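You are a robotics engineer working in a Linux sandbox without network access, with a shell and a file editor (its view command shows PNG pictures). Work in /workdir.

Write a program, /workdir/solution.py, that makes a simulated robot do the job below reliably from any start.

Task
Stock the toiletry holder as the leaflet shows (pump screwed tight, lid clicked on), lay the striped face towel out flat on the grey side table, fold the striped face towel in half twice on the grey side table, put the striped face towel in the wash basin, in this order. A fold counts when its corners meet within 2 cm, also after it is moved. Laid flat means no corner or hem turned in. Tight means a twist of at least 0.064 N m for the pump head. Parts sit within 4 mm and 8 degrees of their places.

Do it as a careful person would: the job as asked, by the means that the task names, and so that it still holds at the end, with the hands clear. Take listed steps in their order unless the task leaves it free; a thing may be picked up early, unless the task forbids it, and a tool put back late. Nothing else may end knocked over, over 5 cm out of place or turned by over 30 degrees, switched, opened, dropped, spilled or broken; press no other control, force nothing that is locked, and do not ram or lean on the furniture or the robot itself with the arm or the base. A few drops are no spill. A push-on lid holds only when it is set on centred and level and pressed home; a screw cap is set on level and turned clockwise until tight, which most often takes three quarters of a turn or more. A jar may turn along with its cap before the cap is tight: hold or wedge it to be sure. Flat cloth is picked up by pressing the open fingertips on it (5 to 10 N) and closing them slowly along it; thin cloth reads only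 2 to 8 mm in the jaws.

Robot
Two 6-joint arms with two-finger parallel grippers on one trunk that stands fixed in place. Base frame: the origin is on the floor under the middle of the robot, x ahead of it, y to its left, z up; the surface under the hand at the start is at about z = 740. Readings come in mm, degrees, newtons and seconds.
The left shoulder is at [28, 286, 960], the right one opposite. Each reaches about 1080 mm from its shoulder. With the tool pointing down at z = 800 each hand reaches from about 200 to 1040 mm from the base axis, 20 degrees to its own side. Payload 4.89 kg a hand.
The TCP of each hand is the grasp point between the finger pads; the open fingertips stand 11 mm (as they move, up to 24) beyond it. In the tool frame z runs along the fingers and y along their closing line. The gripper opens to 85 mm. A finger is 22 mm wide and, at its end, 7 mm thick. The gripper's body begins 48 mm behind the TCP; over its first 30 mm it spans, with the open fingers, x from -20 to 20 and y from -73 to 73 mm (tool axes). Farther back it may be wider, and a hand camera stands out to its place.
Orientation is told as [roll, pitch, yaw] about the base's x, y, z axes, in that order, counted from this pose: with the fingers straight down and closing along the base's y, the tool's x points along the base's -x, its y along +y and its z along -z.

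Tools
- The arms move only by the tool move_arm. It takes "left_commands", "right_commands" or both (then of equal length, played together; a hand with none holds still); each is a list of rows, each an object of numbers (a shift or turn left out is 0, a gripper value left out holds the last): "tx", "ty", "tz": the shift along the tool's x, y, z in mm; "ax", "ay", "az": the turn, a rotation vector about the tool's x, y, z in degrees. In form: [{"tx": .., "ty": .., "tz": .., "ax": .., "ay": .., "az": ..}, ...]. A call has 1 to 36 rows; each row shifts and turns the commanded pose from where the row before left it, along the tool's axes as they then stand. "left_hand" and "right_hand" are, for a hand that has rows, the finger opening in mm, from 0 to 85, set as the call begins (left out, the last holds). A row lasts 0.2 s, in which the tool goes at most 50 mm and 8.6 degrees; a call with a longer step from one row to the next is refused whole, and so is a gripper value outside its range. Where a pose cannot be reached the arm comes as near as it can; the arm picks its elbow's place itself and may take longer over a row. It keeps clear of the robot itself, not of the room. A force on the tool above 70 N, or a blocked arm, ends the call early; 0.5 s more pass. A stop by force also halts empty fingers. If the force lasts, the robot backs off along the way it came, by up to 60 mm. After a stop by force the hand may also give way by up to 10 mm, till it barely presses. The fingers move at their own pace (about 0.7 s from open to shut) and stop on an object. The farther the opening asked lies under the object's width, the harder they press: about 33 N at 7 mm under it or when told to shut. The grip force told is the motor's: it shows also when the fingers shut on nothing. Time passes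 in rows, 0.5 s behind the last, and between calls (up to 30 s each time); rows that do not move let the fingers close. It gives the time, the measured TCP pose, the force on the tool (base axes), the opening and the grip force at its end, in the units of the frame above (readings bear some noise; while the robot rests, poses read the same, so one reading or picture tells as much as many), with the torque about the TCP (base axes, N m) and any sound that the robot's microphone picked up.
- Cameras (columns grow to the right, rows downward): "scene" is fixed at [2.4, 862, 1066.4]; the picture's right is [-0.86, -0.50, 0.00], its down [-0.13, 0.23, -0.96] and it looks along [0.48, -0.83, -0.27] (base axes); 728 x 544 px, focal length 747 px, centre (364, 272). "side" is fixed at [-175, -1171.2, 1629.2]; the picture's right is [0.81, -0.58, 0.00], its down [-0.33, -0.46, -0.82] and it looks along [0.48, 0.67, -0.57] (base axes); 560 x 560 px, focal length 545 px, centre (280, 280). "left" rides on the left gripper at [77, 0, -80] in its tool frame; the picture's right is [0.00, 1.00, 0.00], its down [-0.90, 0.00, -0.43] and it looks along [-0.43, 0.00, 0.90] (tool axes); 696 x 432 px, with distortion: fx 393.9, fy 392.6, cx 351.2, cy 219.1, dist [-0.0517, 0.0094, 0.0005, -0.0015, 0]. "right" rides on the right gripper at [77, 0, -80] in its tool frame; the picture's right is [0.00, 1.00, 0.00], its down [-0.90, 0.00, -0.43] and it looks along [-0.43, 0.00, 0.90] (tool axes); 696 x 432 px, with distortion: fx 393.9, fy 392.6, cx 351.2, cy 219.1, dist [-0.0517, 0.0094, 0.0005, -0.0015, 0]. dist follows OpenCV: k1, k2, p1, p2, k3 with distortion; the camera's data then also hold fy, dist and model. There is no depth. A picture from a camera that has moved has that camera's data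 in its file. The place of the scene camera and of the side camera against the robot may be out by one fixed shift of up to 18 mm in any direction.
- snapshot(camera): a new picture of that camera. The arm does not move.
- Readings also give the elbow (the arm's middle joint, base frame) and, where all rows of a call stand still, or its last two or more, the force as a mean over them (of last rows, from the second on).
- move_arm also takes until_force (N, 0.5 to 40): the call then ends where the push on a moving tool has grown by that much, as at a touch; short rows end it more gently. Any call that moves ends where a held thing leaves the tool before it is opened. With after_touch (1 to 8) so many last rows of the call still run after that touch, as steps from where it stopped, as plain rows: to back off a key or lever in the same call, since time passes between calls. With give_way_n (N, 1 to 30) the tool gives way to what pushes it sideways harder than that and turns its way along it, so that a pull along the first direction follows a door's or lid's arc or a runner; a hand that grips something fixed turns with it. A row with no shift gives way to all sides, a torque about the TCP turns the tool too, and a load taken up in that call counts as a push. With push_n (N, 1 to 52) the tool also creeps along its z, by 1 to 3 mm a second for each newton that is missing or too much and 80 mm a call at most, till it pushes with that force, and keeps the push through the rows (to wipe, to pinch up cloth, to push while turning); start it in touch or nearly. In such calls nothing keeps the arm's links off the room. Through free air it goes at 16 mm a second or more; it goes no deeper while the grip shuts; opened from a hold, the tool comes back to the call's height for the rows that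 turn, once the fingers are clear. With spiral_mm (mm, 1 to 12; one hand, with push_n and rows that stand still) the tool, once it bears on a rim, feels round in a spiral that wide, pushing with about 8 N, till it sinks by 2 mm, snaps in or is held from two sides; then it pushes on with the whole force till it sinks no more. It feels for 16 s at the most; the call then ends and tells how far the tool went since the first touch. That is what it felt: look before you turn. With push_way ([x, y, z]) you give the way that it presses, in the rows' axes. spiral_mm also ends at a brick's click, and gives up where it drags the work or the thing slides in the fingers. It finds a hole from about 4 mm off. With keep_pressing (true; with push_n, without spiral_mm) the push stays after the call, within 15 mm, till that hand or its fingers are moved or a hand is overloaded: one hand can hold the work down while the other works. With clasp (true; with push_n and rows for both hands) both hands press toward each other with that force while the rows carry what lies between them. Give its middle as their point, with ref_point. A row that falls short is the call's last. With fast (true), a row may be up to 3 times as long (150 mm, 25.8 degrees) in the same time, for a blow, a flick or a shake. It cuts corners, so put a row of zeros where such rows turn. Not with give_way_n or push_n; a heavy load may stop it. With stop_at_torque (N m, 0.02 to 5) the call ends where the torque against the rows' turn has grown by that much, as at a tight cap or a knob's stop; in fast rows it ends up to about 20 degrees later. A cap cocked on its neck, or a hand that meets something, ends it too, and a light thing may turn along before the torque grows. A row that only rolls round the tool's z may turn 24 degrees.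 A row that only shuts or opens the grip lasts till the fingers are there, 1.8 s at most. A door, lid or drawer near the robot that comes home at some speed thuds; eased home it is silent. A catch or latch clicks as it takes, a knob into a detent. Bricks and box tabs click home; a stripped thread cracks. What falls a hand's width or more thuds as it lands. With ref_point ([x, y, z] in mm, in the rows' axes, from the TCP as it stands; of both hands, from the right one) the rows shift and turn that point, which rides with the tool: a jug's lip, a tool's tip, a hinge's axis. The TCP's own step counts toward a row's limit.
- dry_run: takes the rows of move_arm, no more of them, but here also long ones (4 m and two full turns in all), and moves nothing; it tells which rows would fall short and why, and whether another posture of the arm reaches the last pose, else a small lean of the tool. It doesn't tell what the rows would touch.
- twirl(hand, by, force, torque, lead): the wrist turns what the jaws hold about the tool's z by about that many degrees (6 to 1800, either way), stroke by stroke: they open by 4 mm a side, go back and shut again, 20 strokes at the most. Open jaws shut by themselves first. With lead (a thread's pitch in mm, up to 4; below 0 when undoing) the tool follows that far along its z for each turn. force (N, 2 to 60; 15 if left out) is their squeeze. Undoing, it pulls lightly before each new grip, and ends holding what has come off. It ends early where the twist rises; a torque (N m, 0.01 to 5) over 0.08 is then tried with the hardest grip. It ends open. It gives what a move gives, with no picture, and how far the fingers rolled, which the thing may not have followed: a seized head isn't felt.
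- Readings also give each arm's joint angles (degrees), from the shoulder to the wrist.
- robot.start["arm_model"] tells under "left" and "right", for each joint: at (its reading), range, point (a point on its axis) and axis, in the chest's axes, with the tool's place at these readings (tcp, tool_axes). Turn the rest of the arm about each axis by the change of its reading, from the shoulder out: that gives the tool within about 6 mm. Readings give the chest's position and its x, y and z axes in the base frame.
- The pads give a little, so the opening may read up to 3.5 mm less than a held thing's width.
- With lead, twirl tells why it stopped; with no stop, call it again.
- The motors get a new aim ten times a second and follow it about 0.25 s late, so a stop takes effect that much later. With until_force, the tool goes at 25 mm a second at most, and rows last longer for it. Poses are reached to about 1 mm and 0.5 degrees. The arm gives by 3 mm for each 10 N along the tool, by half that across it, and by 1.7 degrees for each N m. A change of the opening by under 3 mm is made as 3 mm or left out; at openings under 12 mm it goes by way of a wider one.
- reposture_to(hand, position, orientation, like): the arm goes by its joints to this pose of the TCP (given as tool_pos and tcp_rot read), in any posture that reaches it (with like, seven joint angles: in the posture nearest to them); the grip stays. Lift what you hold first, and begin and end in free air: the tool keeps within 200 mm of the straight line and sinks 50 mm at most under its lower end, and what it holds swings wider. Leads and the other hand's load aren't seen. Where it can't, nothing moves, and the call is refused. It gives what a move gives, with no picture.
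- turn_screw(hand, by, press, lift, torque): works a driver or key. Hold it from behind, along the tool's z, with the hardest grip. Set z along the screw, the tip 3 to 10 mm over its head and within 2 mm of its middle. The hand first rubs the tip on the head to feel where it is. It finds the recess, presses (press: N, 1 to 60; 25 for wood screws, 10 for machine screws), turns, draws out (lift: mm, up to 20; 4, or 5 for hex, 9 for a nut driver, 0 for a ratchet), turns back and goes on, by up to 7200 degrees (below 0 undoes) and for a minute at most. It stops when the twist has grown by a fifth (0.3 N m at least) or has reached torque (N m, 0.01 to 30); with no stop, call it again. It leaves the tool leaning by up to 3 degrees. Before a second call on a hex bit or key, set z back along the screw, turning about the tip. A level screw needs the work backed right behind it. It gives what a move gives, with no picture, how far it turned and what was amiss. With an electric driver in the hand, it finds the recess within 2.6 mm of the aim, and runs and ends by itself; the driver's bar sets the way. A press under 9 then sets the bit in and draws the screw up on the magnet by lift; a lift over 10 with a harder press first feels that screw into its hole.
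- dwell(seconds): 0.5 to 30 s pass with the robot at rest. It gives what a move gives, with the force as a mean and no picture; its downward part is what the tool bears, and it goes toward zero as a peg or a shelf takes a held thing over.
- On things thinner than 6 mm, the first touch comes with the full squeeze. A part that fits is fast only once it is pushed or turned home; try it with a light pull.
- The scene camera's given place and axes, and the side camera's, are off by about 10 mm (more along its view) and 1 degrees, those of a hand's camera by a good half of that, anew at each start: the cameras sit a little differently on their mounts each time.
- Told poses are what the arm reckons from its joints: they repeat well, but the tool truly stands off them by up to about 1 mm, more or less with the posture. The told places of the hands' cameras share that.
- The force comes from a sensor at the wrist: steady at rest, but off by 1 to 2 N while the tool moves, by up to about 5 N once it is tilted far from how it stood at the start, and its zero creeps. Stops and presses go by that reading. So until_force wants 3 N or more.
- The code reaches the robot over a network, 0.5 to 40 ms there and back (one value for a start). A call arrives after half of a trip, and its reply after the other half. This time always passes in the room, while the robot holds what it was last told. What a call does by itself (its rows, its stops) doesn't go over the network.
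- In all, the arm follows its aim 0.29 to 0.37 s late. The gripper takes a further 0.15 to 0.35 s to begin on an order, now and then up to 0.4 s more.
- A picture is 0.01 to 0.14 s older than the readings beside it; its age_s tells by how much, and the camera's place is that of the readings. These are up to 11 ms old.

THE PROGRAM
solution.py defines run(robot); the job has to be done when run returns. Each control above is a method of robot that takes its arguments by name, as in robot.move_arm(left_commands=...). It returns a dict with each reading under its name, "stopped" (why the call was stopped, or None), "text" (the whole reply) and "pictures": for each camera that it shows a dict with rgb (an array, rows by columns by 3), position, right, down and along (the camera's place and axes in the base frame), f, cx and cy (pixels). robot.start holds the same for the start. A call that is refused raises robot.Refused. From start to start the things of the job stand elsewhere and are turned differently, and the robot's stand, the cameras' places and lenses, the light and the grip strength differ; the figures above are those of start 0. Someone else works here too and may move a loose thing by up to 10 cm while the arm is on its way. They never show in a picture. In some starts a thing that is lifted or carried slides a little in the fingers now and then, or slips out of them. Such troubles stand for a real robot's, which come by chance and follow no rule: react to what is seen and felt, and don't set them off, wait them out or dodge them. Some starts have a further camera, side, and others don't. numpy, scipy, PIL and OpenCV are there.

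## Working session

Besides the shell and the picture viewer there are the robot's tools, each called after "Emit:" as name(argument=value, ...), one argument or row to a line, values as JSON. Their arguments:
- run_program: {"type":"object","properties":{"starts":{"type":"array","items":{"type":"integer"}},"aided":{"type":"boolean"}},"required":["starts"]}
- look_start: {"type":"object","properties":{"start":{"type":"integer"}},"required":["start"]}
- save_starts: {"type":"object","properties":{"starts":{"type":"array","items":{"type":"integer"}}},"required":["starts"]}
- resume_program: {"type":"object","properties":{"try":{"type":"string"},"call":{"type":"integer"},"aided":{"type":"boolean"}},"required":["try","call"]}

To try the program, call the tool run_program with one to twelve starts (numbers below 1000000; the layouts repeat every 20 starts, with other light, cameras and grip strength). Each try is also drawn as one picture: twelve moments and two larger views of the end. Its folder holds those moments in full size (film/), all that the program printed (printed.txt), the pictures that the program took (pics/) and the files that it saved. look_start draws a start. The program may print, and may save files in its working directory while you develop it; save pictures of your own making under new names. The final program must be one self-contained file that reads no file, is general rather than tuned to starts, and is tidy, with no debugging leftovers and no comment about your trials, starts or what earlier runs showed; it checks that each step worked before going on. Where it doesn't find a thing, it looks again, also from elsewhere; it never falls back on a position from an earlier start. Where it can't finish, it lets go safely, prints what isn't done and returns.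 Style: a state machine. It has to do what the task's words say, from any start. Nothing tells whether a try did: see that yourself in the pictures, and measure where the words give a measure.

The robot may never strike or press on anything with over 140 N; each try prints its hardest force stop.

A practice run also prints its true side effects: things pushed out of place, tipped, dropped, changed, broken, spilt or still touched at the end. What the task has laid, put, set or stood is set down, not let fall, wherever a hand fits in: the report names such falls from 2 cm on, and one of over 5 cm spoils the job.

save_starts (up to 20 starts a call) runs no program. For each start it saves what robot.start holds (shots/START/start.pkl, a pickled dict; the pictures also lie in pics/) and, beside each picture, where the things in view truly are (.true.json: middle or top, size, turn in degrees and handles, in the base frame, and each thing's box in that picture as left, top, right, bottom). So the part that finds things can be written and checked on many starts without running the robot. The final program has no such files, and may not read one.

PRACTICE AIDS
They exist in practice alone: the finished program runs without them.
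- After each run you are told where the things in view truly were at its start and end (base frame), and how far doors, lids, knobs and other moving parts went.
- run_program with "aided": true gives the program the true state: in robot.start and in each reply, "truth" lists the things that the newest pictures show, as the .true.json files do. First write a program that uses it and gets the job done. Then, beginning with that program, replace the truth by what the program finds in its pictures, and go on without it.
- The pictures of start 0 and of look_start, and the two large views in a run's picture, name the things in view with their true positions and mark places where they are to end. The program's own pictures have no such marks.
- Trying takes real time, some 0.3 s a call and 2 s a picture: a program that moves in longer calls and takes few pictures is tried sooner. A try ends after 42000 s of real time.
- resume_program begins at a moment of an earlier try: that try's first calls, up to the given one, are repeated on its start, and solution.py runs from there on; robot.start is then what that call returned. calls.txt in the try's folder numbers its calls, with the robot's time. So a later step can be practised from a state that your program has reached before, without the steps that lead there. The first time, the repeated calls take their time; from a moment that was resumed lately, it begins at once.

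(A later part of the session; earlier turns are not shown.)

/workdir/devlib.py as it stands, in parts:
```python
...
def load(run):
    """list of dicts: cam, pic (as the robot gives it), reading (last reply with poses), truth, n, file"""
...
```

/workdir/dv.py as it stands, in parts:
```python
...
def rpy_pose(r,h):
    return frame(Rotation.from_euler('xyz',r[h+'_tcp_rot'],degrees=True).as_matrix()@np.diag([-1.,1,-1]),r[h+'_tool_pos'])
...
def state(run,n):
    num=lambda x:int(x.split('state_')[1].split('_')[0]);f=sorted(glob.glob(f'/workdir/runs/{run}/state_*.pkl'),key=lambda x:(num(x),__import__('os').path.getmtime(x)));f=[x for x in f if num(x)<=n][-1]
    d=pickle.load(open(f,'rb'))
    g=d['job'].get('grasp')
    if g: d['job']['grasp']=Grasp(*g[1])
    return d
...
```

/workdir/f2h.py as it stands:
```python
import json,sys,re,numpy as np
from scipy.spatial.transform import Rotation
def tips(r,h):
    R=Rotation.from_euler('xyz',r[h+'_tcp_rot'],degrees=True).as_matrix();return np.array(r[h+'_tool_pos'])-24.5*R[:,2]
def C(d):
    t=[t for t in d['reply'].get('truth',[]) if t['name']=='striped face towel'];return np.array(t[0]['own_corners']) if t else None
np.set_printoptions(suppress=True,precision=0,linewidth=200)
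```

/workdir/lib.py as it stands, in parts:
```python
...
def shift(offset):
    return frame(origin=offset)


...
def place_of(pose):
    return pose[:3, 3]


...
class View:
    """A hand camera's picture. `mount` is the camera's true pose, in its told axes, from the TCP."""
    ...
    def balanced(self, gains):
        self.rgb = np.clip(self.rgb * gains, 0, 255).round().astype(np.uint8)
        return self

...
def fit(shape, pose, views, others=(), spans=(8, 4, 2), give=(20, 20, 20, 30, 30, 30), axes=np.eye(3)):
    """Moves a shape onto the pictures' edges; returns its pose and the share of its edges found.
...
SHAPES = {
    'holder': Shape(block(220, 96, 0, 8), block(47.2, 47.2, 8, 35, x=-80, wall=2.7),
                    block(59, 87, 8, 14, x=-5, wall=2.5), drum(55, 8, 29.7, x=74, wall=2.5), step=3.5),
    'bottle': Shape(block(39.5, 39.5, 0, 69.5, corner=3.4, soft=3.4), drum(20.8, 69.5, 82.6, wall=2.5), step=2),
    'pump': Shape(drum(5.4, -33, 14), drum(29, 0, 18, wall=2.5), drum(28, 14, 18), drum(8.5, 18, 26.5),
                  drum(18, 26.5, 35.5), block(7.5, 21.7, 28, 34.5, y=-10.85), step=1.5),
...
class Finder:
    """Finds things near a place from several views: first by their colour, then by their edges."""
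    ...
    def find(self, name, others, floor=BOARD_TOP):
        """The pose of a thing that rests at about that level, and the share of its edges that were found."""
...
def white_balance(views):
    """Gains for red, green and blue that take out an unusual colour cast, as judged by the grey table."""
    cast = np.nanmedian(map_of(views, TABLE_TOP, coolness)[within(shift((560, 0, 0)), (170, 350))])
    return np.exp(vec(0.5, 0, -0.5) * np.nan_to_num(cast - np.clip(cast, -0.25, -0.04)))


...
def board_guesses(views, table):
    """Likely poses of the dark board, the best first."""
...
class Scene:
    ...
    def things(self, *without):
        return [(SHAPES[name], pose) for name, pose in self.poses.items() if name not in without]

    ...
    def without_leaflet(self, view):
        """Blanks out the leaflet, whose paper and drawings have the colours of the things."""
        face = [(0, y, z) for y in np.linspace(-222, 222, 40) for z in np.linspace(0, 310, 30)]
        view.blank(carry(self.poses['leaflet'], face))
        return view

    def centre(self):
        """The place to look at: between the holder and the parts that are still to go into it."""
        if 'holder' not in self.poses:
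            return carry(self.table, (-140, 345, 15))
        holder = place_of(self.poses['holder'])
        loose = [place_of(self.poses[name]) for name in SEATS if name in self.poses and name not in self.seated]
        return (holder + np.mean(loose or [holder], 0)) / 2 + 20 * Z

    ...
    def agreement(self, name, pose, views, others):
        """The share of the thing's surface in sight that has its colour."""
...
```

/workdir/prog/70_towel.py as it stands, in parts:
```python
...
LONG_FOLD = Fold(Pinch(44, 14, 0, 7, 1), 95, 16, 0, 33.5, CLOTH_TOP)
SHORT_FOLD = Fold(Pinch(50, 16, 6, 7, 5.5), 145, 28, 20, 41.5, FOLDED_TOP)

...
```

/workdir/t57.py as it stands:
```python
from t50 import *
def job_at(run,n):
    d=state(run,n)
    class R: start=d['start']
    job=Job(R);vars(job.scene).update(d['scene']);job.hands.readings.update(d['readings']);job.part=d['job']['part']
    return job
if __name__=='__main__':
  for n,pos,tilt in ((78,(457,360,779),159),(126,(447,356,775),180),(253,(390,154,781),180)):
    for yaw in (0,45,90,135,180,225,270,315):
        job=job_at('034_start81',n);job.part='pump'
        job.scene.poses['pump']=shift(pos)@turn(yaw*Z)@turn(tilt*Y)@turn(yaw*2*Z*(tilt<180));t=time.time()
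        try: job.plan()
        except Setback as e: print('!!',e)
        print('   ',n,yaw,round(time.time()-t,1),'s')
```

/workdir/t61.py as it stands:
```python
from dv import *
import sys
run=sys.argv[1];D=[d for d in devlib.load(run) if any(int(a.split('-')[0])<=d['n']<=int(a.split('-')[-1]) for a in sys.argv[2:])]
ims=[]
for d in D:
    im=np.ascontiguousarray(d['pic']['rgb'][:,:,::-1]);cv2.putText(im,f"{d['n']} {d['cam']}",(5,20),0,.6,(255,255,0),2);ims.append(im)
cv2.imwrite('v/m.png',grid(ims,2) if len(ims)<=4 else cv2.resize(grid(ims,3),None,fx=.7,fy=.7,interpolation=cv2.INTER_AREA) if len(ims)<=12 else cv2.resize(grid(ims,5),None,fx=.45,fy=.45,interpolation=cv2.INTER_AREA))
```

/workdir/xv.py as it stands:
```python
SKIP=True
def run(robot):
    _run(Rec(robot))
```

```bash
cd /workdir; export OMP_NUM_THREADS=1 OPENBLAS_NUM_THREADS=1; python t68.py 039 | tail -2; for f in runs/039*/notes.txt; do grep -E '>> (fold_short|stow)' $f | tail -2 | cut -d'|' -f2 | tr '\n' '|'; echo; done; grep -B4 -A12 '!!' runs/039_start130/notes.txt | cut -c1-150 | head -30; sed -n '/^def find_board/,/^def /p' prog/30_table.py
```

```text
[-64.9 -14.1 -53.4 -28.5  12.4 -55.2 -11.7  25.5  64.1 -41.9 -64.7  32.   -0.6  -9.9   0.5  -8.    8.7]
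[1.  1.2 1.7 2.5 4.6 3.  6.5 3.2 1.  1.4 0.6 1.6 1.3 1.5 2.  2.3 1.7]
 [ 1  4 -3] [0 0 3] [ 2 -6  9] [-2  2 -8] spread 9 19| [ 1  0 -2] [-5  2  2] [-1  0  8] [ 4 -2 -8] spread 10 17|
 [ 2  6 -2] [-1 -2  2] [ 1 -6  8] [-1  2 -8] spread 12 18| [-2  3 -3] [-3  1  3] [ 0 -4  8] [ 4 -1 -7] spread 7 16|
 [ 2  4 -2] [-3  2  2] [-1 -6  9] [ 1  0 -8] spread 10 18| [-5  2 -3] [-3 -1  2] [ 1 -3  8] [ 8  3 -8] spread 13 18|
 [ 0  2 -3] [2 1 3] [ 0 -6  9] [-2  3 -8] spread 9 19| [ 1  0 -3] [-6  4  3] [ 1 -4  9] [ 5  0 -9] spread 12 19|
 [ 0  3 -2] [-1 -2  2] [ 0 -7  8] [ 1  6 -8] spread 13 21| [ 0 -1 -3] [0 1 2] [ 6 -1  8] [-6  0 -8] spread 13 21|
 [ 2  4 -2] [-1  4  2] [ 0 -8  8] [ 0  0 -8] spread 12 18| [-6  1 -3] [-5  2  3] [ 5 -4 11] [  6   0 -10] spread 12 21|
 [ 0  2 -3] [-1  1  3] [-1 -6  8] [ 1  3 -9] spread 9 19| [ 0  0 -2] [-2  2  3] [ 4 -2  8] [ 0  1 -8] spread 7 17|
 [ 0  4 -3] [0 3 3] [ 0 -6  8] [ 0  0 -9] spread 10 18| [-3  0 -4] [-5  2  2] [ 2 -2 10] [ 6 -1 -8] spread 11 18|
  find dish 0.62
  find bottle 0.59
  find pump 0.59
  track pump 0.18 0.62 [ 1.   1.  -3.4]
!! the board was not found
== recover None 18 19.3
== map_table None 18 19.3
  track holder 0.58 0.88 [-0.1 -0.  -0.3]
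  track lid 0.62 0.99 [ 0.2 -0.1  0.1]
  track beaker 0.63 0.85 [0.3 0.2 0. ]
  track soap 0.91 0.87 [ 0.3 -0.4 -0.1]
  track dish 0.65 0.89 [0.1 0.1 0.1]
  track bottle 0.63 0.83 [-0.2  0.  -0. ]
  find pump 0.45
mapped 8 []
== map_towel bottle 36 47.7
  basin (array([ 552.94, -305.43,  738.38]), -5.049199047116936) 0.43662497331682
def find_board(views, table, others):
    """The poses of the board and of the pump's stand, which is part of it."""
    for board in board_guesses(views, table):
        stand, share = fit(SHAPES['stand'], board @ shift((-20, 6, 0)), views, others,
                           give=(0.05, 0.05, 0.1, 10, 10, 0.5))
        if share > 0.35:
            return board, stand
    return None


def find_basin(views, table):
```

```bash
cd /workdir && export OMP_NUM_THREADS=1 OPENBLAS_NUM_THREADS=1; sed -i 's/145, 28, 20, 41.5, FOLDED_TOP/145, 28, 20, 40.5, FOLDED_TOP/' prog/70_towel.py; sed -i 's/SKIP=True/SKIP=False/' xv.py; ./build.sh dev_tail.py x.py xv.py; cat prog/25_parts.py; python t61.py 039_start130 8-18
```

```text
# ---------------------------------------------------------------------------------------------
# The things of the job, and finding them
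# ---------------------------------------------------------------------------------------------

TABLE_TOP = 740.0
BOARD_TOP = 746.0
FRAME_TOP = 761.0  # where a part lies that has come down on the holder

SHAPES = {
    'holder': Shape(block(220, 96, 0, 8), block(47.2, 47.2, 8, 35, x=-80, wall=2.7),
                    block(59, 87, 8, 14, x=-5, wall=2.5), drum(55, 8, 29.7, x=74, wall=2.5), step=3.5),
    'bottle': Shape(block(39.5, 39.5, 0, 69.5, corner=3.4, soft=3.4), drum(20.8, 69.5, 82.6, wall=2.5), step=2),
    'pump': Shape(drum(5.4, -33, 14), drum(29, 0, 18, wall=2.5), drum(28, 14, 18), drum(8.5, 18, 26.5),
                  drum(18, 26.5, 35.5), block(7.5, 21.7, 28, 34.5, y=-10.85), step=1.5),
    'dish': Shape(block(52, 80, 0, 18, wall=3), block(46, 74, 0, 12)),
    'soap': Shape(block(42, 68, 0, 22, corner=6.5, soft=6.5), step=2),
    'beaker': Shape(drum(47.3, 0, 70.2, wall=3), drum(41.2, 0, 3)),
    'lid': Shape(drum(54.7, 0, 10.8), drum(14, 10.8, 30.2, soft=2.4), drum(4.5, 29, 30.3), step=2),
    'stand': Shape(drum(42, 0, 4), drum(17.8, 4, 49.5, wall=3.2), step=2),
    'leaflet': Shape(block(80, 470, -20, 290, x=36)),
    'board': Shape(block(320, 240, -6, 0), step=8),
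    'basin': Shape(block(320, 210, 0, 50, corner=30, wall=3), step=6),
}

NOZZLE = Shape(block(7.5, 12, 28, 34.5, y=-15.7), step=1.5)

# Ranges of hue (0 to 180), saturation and brightness, in the order in which the things are sought.
COLOURS = {
    'holder': [((55, 25, 70), (92, 165, 255))],
    'beaker': [((96, 90, 30), (120, 255, 255))],
    'soap': [((140, 14, 150), (180, 150, 255)), ((0, 30, 120), (6, 150, 255))],
    'lid': [((5, 140, 130), (26, 255, 255))],
    'dish': [((0, 0, 180), (180, 45, 255))],
    'bottle': [((13, 35, 125), (40, 110, 255)), ((13, 20, 170), (40, 35, 255)), ((0, 0, 215), (180, 30, 255))],
    'pump': [((0, 0, 180), (180, 45, 255)), ((0, 10, 150), (25, 65, 255))],
}

# The least share of a thing's edges that has to be found in a survey.
LEAST_SHARE = {'holder': 0.3, 'bottle': 0.38, 'pump': 0.24, 'dish': 0.35, 'soap': 0.42, 'beaker': 0.35, 'lid': 0.38}

# The tilts at which a thing can come to rest.
RESTING_TILTS = {'holder': (0,), 'beaker': (0, 0, 12, 90), 'soap': (0,), 'lid': (0, 12), 'dish': (0,),
                 'bottle': (0, 0, 15, 35, 90), 'pump': (0, 90, 107, 160)}

# Turns after which a thing looks much the same.
LOOKALIKES = {'holder': [turn(180 * Z)], 'pump': [turn(180 * Y, about=9 * Z)]}


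def colour_mask(view, ranges):
    hsv = cv2.cvtColor(cv2.GaussianBlur(view.rgb, (0, 0), 0.8), cv2.COLOR_RGB2HSV)
    mask = np.max([cv2.inRange(hsv, low, high) for low, high in ranges], 0)
    return cv2.morphologyEx(mask, cv2.MORPH_CLOSE, np.ones((7, 7))) > 0


class Finder:
    """Finds things near a place from several views: first by their colour, then by their edges."""

    CELL = 3.0

    def __init__(self, views, centre, reach):
        self.views = views
        self.corner = vec(centre[0] - reach, centre[1] - reach, TABLE_TOP - 6)
        counts = (int(2 * reach / self.CELL),) * 2 + (48,)
        self.points = (self.corner + self.CELL * np.moveaxis(np.indices(counts), 0, -1)).astype(np.float32)
        self.pixels = []
        for view in views:
            column, row = np.moveaxis(np.clip(view.project(self.points).round(), 0, view.size - 1), -1, 0)
            self.pixels.append((row * view.size[0] + column).astype(np.int32))
        self.seen = sum(view.clear.ravel()[pixels] for view, pixels in zip(views, self.pixels))

    def votes(self, name, others, floor):
        """For each cell, how well the views agree that it has the thing's colour."""
        hits = sum((colour_mask(view, COLOURS[name]) * view.clear).ravel()[pixels]
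                   for view, pixels in zip(self.views, self.pixels))
        votes = (hits / np.maximum(self.seen, 2).astype(np.float32)) ** 2
        likely = np.nonzero(votes > 0.1)
        for shape, pose in others:
            local = carry(inverse(pose), self.points[likely])
            inside = np.all((local > shape.low - (2, 2, 12)) & (local < shape.high + (2, 2, 12)), 1)
            if floor > BOARD_TOP and shape.high[2] < 40:
                inside[inside] = shape.distance(local[inside]) < 2
            votes[tuple(index[inside] for index in likely)] = 0
        return votes

    def blobs(self, shape, votes, floor):
        """Places where a patch of about the shape's size has its colour."""
        size = np.mean(shape.high[:2] - shape.low[:2]) / self.CELL
        low = int((floor - self.corner[2]) / self.CELL)
        flat = cv2.GaussianBlur(votes[:, :, low:low + 3 + int(0.6 * shape.high[2] / self.CELL)].mean(2), (0, 0), size / 4)
        lead = flat - cv2.GaussianBlur(flat, (0, 0), size * 0.7)
        peaks = np.argwhere((lead == cv2.dilate(lead, np.ones((int(size / 2) * 2 + 1,) * 2))) & (lead > 0.02))
        return [self.points[i, j, low] for i, j in sorted(peaks, key=lambda peak: -lead[tuple(peak)])[:7]]

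    def guesses(self, name, votes, blob):
        """Poses near a blob that put the thing's surface on its colour and its surroundings off it."""
        shape, random = SHAPES[name], np.random.default_rng(1)
        skin, halo = shape.shell(-0.5, 110) - shape.middle, shape.shell(9, 70) - shape.middle

        def merit(turns, middles):
            points = np.vstack([skin, halo]) @ turns.transpose(0, 2, 1) + middles[:, None]
            cells = np.clip(((points - self.corner) / self.CELL + 0.5).astype(int), 0, np.array(votes.shape) - 1)
            found = votes[cells[..., 0], cells[..., 1], cells[..., 2]]
            foot = points[:, :len(skin), 2].min(1)
            return (found[:, :len(skin)].mean(1) - 0.7 * found[:, len(skin):].mean(1)
                    - 0.03 * np.maximum(TABLE_TOP - foot, 0) - 0.01 * np.maximum(foot - blob[2] - 3, 0))

        angles = random.uniform(0, 360, (1200 * len(RESTING_TILTS[name]), 3))
        angles[:, 1] = random.choice(RESTING_TILTS[name], len(angles))
        turns = Rotation.from_euler('ZYZ', angles, degrees=True).as_matrix()
        middles = blob + random.normal(0, norm(shape.high - shape.low) / 9, (len(angles), 3))
        middles[:, 2] = blob[2] - (turns[:, 2] @ skin.T).min(1)
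        merits = merit(turns, middles)
        best = np.argsort(-merits)[:40]
        turns, middles, merits = turns[best], middles[best], merits[best]
        sway = vec(1, 1, 1) if max(RESTING_TILTS[name]) > 20 else vec(0.2, 0.2, 1)
        for size in np.geomspace(6, 1, 70):
            nudges = Rotation.from_rotvec(random.normal(0, 1.5 * size, (len(best), 3)) * sway, degrees=True)
            new_turns, new_middles = nudges.as_matrix() @ turns, middles + random.normal(0, size / 2, middles.shape)
            new_merits = merit(new_turns, new_middles)
            gain = new_merits > merits
            turns[gain], middles[gain], merits[gain] = new_turns[gain], new_middles[gain], new_merits[gain]
        guesses = []
        for k in np.argsort(-merits):
            pose = frame(turns[k], middles[k]) @ shift(-shape.middle)
            if len(guesses) < 6 and all(shape.distance(carry(inverse(other) @ pose, skin + shape.middle)).max() > 5
                                        for _, other in guesses):
                guesses.append((merits[k], pose))
        return guesses

    def find(self, name, others, floor=BOARD_TOP):
        """The pose of a thing that rests at about that level, and the share of its edges that were found."""
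        shape, votes = SHAPES[name], self.votes(name, others, floor)
        best, best_share = None, 0.0
        guesses = [self.guesses(name, votes, blob) for blob in self.blobs(shape, votes, floor)]
        for merit, guess in sorted(itertools.chain(*guesses), key=lambda guess: -guess[0]):
            if best_share > 0.52 or merit < 0.15:
                break
            for flip in [np.eye(4), *LOOKALIKES.get(name, ())]:
                pose, share = fit(shape, guess @ flip, self.views, others, spans=(12, 6, 3, 2))
                in_sight = sum(View.read(view.clear, view.project(carry(pose, shape.middle))) for view in self.views)
                if share > best_share and in_sight > 1 and carry(pose, shape.shell(0, 200))[:, 2].min() > TABLE_TOP - 8:
                    best, best_share = pose, share
        if best is None:
            return None, 0.0
        if name == 'pump':
            best = turn_nozzle(best, self.views, others)
        starts = [best]
        if best_share < 0.52:
            level = frame(turn(heading(best[:3, 0]) * Z)[:3, :3], carry(best, shape.middle)) @ shift(-shape.middle)
            starts += [shift(height * Z) @ pose for pose in (best, level) for height in (-9, -6, -3, 0, 4)]
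        return max((fit(shape, start, self.views, others, spans=(4, 2, 2)) for start in starts), key=share_of)


def turn_nozzle(pump, views, others):
    """The pump's pose, rolled about its axis to where the pictures show its nozzle."""
    def support(pose):
        bodies, total = Bodies([(SHAPES['pump'], pose), *others]), 0.0
        for view in views:
            _, offsets, strengths = edge_samples(NOZZLE, pose, view, bodies, 3)
            total += np.sum((strengths * np.exp(-0.5 * (offsets / 1.5) ** 2)).max(1) - 0.35)
        return total

    return max((pump @ turn(roll * Z) for roll in range(0, 360, 8)), key=support)
```

View /workdir/v/m.png

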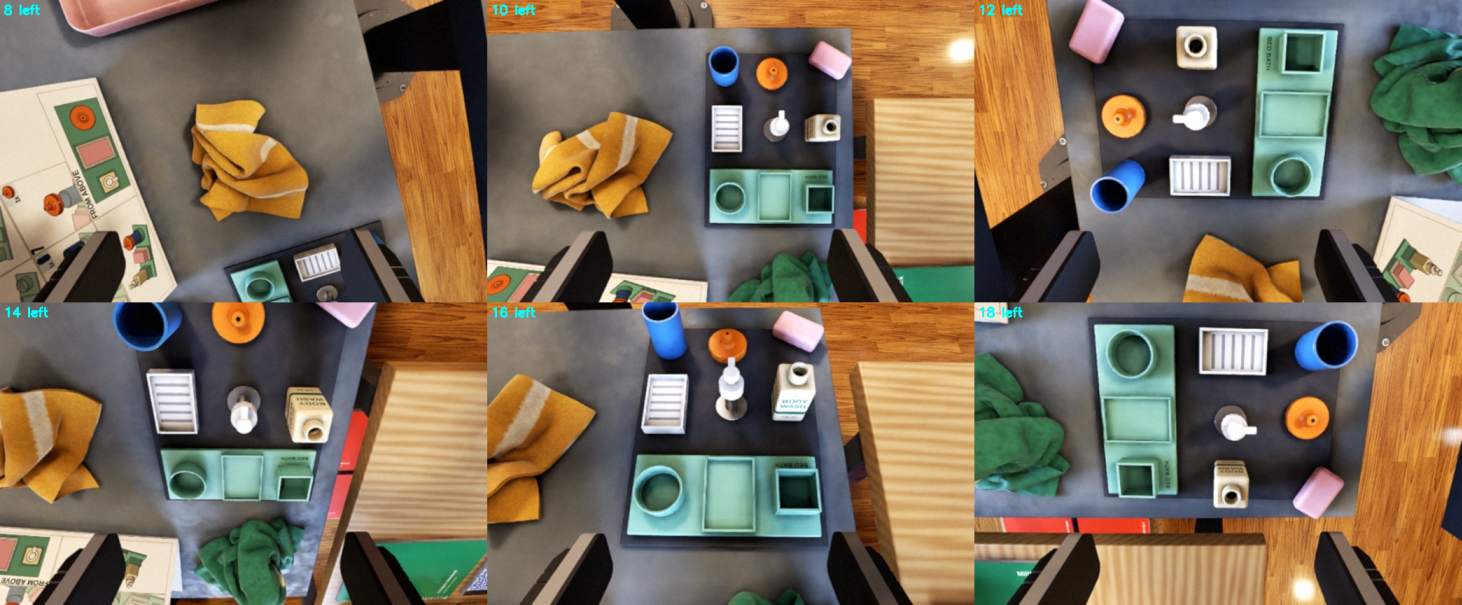

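```bash
cd /workdir && export OMP_NUM_THREADS=1 OPENBLAS_NUM_THREADS=1; sed -n '/^def board_guesses/,/^def find_board/p' prog/30_table.py; cat > t76.py <<'E'
from t57 import *
import lib
name='039_start130';D=devlib.load(name)
for n0,n1 in ((18,18),(36,36)):
    s=state(name,n1) if n1==36 else pickle.load(open(f'runs/{name}/state_018_recover.pkl','rb'))
    sc=Scene();vars(sc).update(s['scene'])
    ds=[d for d in D if d['n']<=n1][-5:]
    V=[View(d['pic'],rpy_pose(d['reading'],d['cam']),85,s['mounts']['left']) for d in ds]
    g=white_balance([View(d['pic'],rpy_pose(d['reading'],d['cam']),85,None) for d in [d for d in D if d['n']<=18]]);V=[sc.without_leaflet(v.balanced(g)) for v in V];print(g)
    sc.poses.pop('pump',None);sc.poses.pop('stand',None);others=sc.things()
    pose,share=Finder(V,sc.centre(),260).find('pump',others);print(place_of(pose),pose[:3,2],share,sc.agreement('pump',pose,V,others))
    for b in board_guesses(V,sc.table):
        for o in (others,others+[(SHAPES['pump'],pose)]):
            st,sh=fit(SHAPES['stand'],b@shift((-20,6,0)),V,o,give=(0.05,0.05,0.1,10,10,0.5));print('  ',place_of(b),place_of(st),round(sh,2))
E
python t76.py
```

```text
def board_guesses(views, table):
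    """Likely poses of the dark board, the best first."""
    plan = -map_of(views, BOARD_TOP, brightness)
    plan[~(map_of(views, BOARD_TOP, coloured(DULL)) > 0.7) | ~within(table, TABLE_SIZE / 2 + 10)] = np.nan
    allowed = within(table @ shift((-70, 300, 0)), (135, 130))
    for _ in range(5):
        pose, _ = match_outline(plan, *ring(160, 120, 0, 20), range(-30, 31, 2), allowed, BOARD_TOP)
        if pose is None:
            return
        yield fit(SHAPES['board'], pose, views, spans=(5, 3), give=(0.02, 0.02, 1, 3, 3, 0.1))[0]
        allowed &= ~within(pose, (12, 12))


def find_board(views, table, others):
[1. 1. 1.]
[500.94 382.57 784.77] [-0.06  0.02  1.  ] 0.4506108304093231 0.9811881188118812
   [521.56 376.38 745.7 ] [502.59 382.92 746.24] 0.33
   [521.56 376.38 745.7 ] [502.54 382.9  746.34] 0.65
   [531.14 376.19 745.78] [502.59 382.92 746.27] 0.33
   [531.14 376.19 745.78] [502.54 382.9  746.38] 0.65
   [476.58 377.4  745.79] [458.61 385.71 745.78] 0.04
   [476.58 377.4  745.79] [458.75 387.64 745.83] 0.03
   [521.14 362.06 745.93] [496.41 371.23 745.76] 0.09
   [521.14 362.06 745.93] [496.35 371.26 745.92] 0.13
   [545.86 375.85 745.78] [532.7  382.45 745.66] 0.08
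   [545.86 375.85 745.78] [532.61 385.1  745.73] 0.07
[1. 1. 1.]
[500.88 382.72 784.93] [-0.05  0.    1.  ] 0.4499512751973391 0.9792079207920792
   [521.36 376.39 745.66] [502.56 382.86 746.48] 0.33
   [521.36 376.39 745.66] [502.55 382.84 746.46] 0.66
   [476.68 377.37 745.77] [458.61 386.61 745.51] 0.04
   [476.68 377.37 745.77] [458.76 387.33 745.55] 0.04
   [531.34 376.17 745.74] [502.56 382.85 746.51] 0.33
   [531.34 376.17 745.74] [502.56 382.84 746.49] 0.66
   [520.94 362.06 745.92] [496.62 371.47 745.83] 0.08
   [520.94 362.06 745.92] [496.7  371.39 745.99] 0.11
   [497.42 376.98 745.77] [470.81 383.18 746.03] 0.04
   [497.42 376.98 745.77] [471.17 386.84 745.87] 0.04
```

```bash
cd /workdir && ls && wc -l prog/*.py && cat build.sh && cat prog/00_head.py && cat prog/30_table.py
```

```text
ba.json
ba.py
build.sh
dev_tail.py
devlib.py
dims.py
dims2.py
dv.py
ed.py
f2.py
f2h.py
lg.py
lib.py
ly.py
mont.py
notes.txt
nts.py
o1.txt
o2.txt
pics
plain.pkl
prog
prog_027
prog_before_033
rectv.py
runs
sc.py
shots
solution.py
spread.py
src
start0
sw.py
t1.py
t10.py
t11.py
t12.py
t13.py
t14.py
t15.py
t16.py
t17.py
t18.py
t19.py
t2.py
t20.py
t21.py
t22.py
t23.py
t24.py
t25.py
t26.py
t27.py
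t28.py
t29.py
t3.py
t30.py
t31.py
t32.py
t33.py
t34.py
t35.py
t36.py
t37.py
t38.py
t39.py
t4.py
t40.py
t41.py
t42.py
t43.py
t44.py
t45.py
t46.py
t47.py
t48.py
t49.py
t5.py
t50.py
t51.py
t52.py
t53.py
t54.py
t55.py
t56.py
t57.py
t58.py
t59.py
t6.py
t60.py
t61.py
t62.py
t63.py
t64.py
t65.py
t66.py
t67.py
t68.py
t69.py
t7.py
t70.py
t71.py
t72.py
t73.py
t74.py
t75.py
t76.py
t8.py
t9.py
t_cal.py
t_dry.py
t_find.py
t_hold.py
t_plan.py
t_table.py
tc.py
times.py
tl.py
tr.py
truth.py
v
x.py
x023.py
x1.py
xd.py
xr.py
xs.py
xv.py
    84 prog/00_head.py
   143 prog/10_shapes.py
   185 prog/20_vision.py
   165 prog/25_parts.py
   144 prog/30_table.py
   130 prog/35_cloth.py
   175 prog/40_robot.py
   171 prog/50_plan.py
   181 prog/55_scene.py
   392 prog/60_stock.py
   510 prog/70_towel.py
    30 prog/80_run.py
  2310 total
#!/bin/bash
# build.sh [extra files] -> solution.py ; lib.py is always the plain concatenation of prog/
cd /workdir; cat prog/*.py > lib.py; cat prog/*.py "$@" > solution.py
"""Stocks the toiletry holder, lays the face towel flat, folds it twice and puts it in the basin.

Lengths are in mm, angles in degrees and forces in N. A pose is a 4 x 4 matrix in the base frame.
"""
import collections
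import contextlib
import functools
import itertools
import math

import cv2
import numpy as np
from scipy.ndimage import gaussian_filter1d, minimum_filter1d
from scipy.optimize import least_squares
from scipy.spatial.transform import Rotation


# ---------------------------------------------------------------------------------------------
# Geometry
# ---------------------------------------------------------------------------------------------

X, Y, Z = np.eye(3)


def vec(*values):
    return np.array(values, float)


def norm(v):
    return np.linalg.norm(v, axis=-1)


def unit(v):
    return v / np.maximum(norm(v), 1e-9)[..., None]


def frame(axes=np.eye(3), origin=(0, 0, 0)):
    pose = np.eye(4)
    pose[:3, :3], pose[:3, 3] = axes, origin
    return pose


def shift(offset):
    return frame(origin=offset)


def turn(rotation_vector, about=np.zeros(3)):
    axes = cv2.Rodrigues(np.radians(np.asarray(rotation_vector, float)))[0]
    return frame(axes, about - axes @ about)


def inverse(pose):
    return frame(pose[:3, :3].T, -pose[:3, :3].T @ pose[:3, 3])


def place_of(pose):
    return pose[:3, 3]


def carry(pose, points):
    return np.asarray(points, float) @ pose[:3, :3].T + pose[:3, 3]


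def turn_between(first, second):
    """The rotation vector, in the first pose's axes, that leads to the second pose's axes."""
    return np.degrees(Rotation.from_matrix(first[:3, :3].T @ second[:3, :3]).as_rotvec())


def angle_between(u, v):
    return math.degrees(math.acos(np.clip(unit(u) @ unit(v), -1, 1)))


def heading(direction):
    return math.degrees(math.atan2(direction[1], direction[0]))


def wrapped(angle):
    return (angle + 180) % 360 - 180


def tool_pose(position, yaw=0.0, pitch=0.0):
    """With no yaw and pitch, the fingers point down and close along the base's y."""
    return shift(position) @ turn(yaw * Z) @ turn((180 + pitch) * Y)


# ---------------------------------------------------------------------------------------------
# The table seen from above
# ---------------------------------------------------------------------------------------------

TABLE_SIZE = vec(690, 990)
LEAFLET_WIDTH = 420.0

GREY = [((0, 0, 25), (180, 80, 255))]
DULL = [((0, 0, 0), (180, 100, 200))]
PINK = [((150, 35, 70), (180, 170, 255)), ((0, 35, 70), (8, 170, 255))]
GREEN = [((55, 120, 20), (92, 255, 170))]
YELLOW = [((13, 125, 60), (30, 255, 255))]

MAP_CELL = 2.5
MAP_POINTS = np.stack(np.meshgrid(np.arange(100, 1150, MAP_CELL), np.arange(-750, 750, MAP_CELL), [0.0],
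                                  indexing='ij'), -1)[:, :, 0].astype(np.float32)


def map_of(views, height, feature, points=MAP_POINTS):
    """The mean of a feature of the pictures over a level plane; NaN where no picture shows it."""
    total, count = 0.0, 0.0
    for view in views:
        pixels = view.project(points + height * Z).astype(np.float32)
        seen = cv2.remap(view.clear, pixels, None, cv2.INTER_NEAREST)
        total += seen * cv2.remap(feature(view).astype(np.float32), pixels, None, cv2.INTER_LINEAR)
        count += seen
    return np.where(count > 0, total / np.maximum(count, 1), np.nan).astype(np.float32)


def brightness(view):
    return 4 * np.log(view.rgb.max(2) + 10.0)


def coolness(view):
    red, _, blue = np.moveaxis(view.rgb + 10.0, 2, 0)
    return np.log(blue / red)


def coloured(ranges):
    return lambda view: colour_mask(view, ranges)


def within(pose, half_sizes):
    """The cells of the map that lie in a rectangle."""
    return np.all(np.abs(carry(inverse(pose), MAP_POINTS)[..., :2]) < half_sizes, -1)


def white_balance(views):
    """Gains for red, green and blue that take out an unusual colour cast, as judged by the grey table."""
    cast = np.nanmedian(map_of(views, TABLE_TOP, coolness)[within(shift((560, 0, 0)), (170, 350))])
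    return np.exp(vec(0.5, 0, -0.5) * np.nan_to_num(cast - np.clip(cast, -0.25, -0.04)))


def match_outline(plan, points, normals, yaws, allowed, height):
    """The pose at which the map is most often higher inside an outline than outside, and how often."""
    rows, columns = np.nonzero(allowed)
    margin = 260
    padded = np.pad(plan, margin, constant_values=np.nan)

    def window(offset):
        i, j = np.round(offset[:2] / MAP_CELL).astype(int) + margin
        return padded[rows.min() + i:rows.max() + i + 1, columns.min() + j:columns.max() + j + 1]

    best = (None, 0.0)
    for yaw in yaws:
        inner, outer = (carry(turn(yaw * Z), points + side * normals) for side in (-3.5, 3.5))
        score = sum(np.nan_to_num(np.clip(window(a) - window(b), -1, 1)) for a, b in zip(inner, outer))
        score = cv2.GaussianBlur(score, (3, 3), 0)[rows - rows.min(), columns - columns.min()] / len(points)
        k = score.argmax()
        if score[k] > best[1]:
            best = (shift(MAP_POINTS[rows[k], columns[k]] + height * Z) @ turn(yaw * Z), score[k])
    return best


def find_table(views):
    plan = map_of(views, TABLE_TOP, coloured(GREY)) + 3 * map_of(views, TABLE_TOP, coolness)
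    return match_outline(plan, *ring(*TABLE_SIZE / 2, 0, 12), [0], within(shift((630, 0, 0)), (250, 300)), TABLE_TOP)


def board_guesses(views, table):
    """Likely poses of the dark board, the best first."""
    plan = -map_of(views, BOARD_TOP, brightness)
    plan[~(map_of(views, BOARD_TOP, coloured(DULL)) > 0.7) | ~within(table, TABLE_SIZE / 2 + 10)] = np.nan
    allowed = within(table @ shift((-70, 300, 0)), (135, 130))
    for _ in range(5):
        pose, _ = match_outline(plan, *ring(160, 120, 0, 20), range(-30, 31, 2), allowed, BOARD_TOP)
        if pose is None:
            return
        yield fit(SHAPES['board'], pose, views, spans=(5, 3), give=(0.02, 0.02, 1, 3, 3, 0.1))[0]
        allowed &= ~within(pose, (12, 12))


def find_board(views, table, others):
    """The poses of the board and of the pump's stand, which is part of it."""
    for board in board_guesses(views, table):
        stand, share = fit(SHAPES['stand'], board @ shift((-20, 6, 0)), views, others,
                           give=(0.05, 0.05, 0.1, 10, 10, 0.5))
        if share > 0.35:
            return board, stand
    return None


def find_basin(views, table):
    plan = map_of(views, TABLE_TOP + 50, coloured(PINK))
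    pose, _ = match_outline(plan, *ring(160, 105, 30, 20), range(-39, 40, 3),
                            within(table @ shift((-50, -320, 0)), (250, 200)), TABLE_TOP)
    if pose is None:
        return None, 0.0
    return max((fit(SHAPES['basin'], pose @ shift((x, y, 0)), views, spans=(10, 5, 3, 2),
                    give=(0.02, 0.02, 10, 30, 30, 0.2)) for x in (-12, 0, 12) for y in (-24, -12, 0, 12)),
               key=share_of)


def find_leaflet(views, table):
    """The leaflet's pose, at the middle of its foot. It stands on the table and leans back."""
    plan = map_of(views, TABLE_TOP, brightness)
    half = LEAFLET_WIDTH / 2
    points = [(0, y, 0) for y in np.arange(-half + 5, half, 10)] + [(x, y, 0) for x in (8, 16, 24) for y in (-half, half)]
    normals = [-X if x == 0 else np.sign(y) * Y for x, y, _ in points]
    foot, _ = match_outline(plan, np.array(points), np.array(normals), range(-20, 21),
                            within(table @ shift((120, 0, 0)), (200, 140)), TABLE_TOP)
    return foot @ turn(18 * Y)


def find_heap(views, table, ranges):
    """The middle and the radius of the largest heap of cloth of a colour on the table."""
    mask = (map_of(views, TABLE_TOP + 15, coloured(ranges)) > 0.6) & within(table, TABLE_SIZE / 2 - 10)
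    count, labels, stats, _ = cv2.connectedComponentsWithStats(cv2.erode(mask.astype(np.uint8), np.ones((5, 5))))
    if count < 2 or stats[1:, cv2.CC_STAT_AREA].max() < 600:
        return None
    points = MAP_POINTS[labels == 1 + stats[1:, cv2.CC_STAT_AREA].argmax()]
    (x, y), radius = cv2.minEnclosingCircle(np.ascontiguousarray(points[:, :2]))
    return vec(x, y, TABLE_TOP), radius


def surroundings(table, board, heaps):
    """Rough shapes of what stands around the parts: both tables, the board, heaps of cloth."""
    placed = [(Shape(block(*TABLE_SIZE, -60, 0), block(1400, 600, -60, 44, y=TABLE_SIZE[1] / 2 + 325)), table),
              (SHAPES['board'], board)]
    for middle, radius, height in heaps:
        placed.append((Shape(drum(1.5 * radius, 0, 35, soft=15), drum(radius, 0, height, soft=30)), shift(middle)))
    return placed
```

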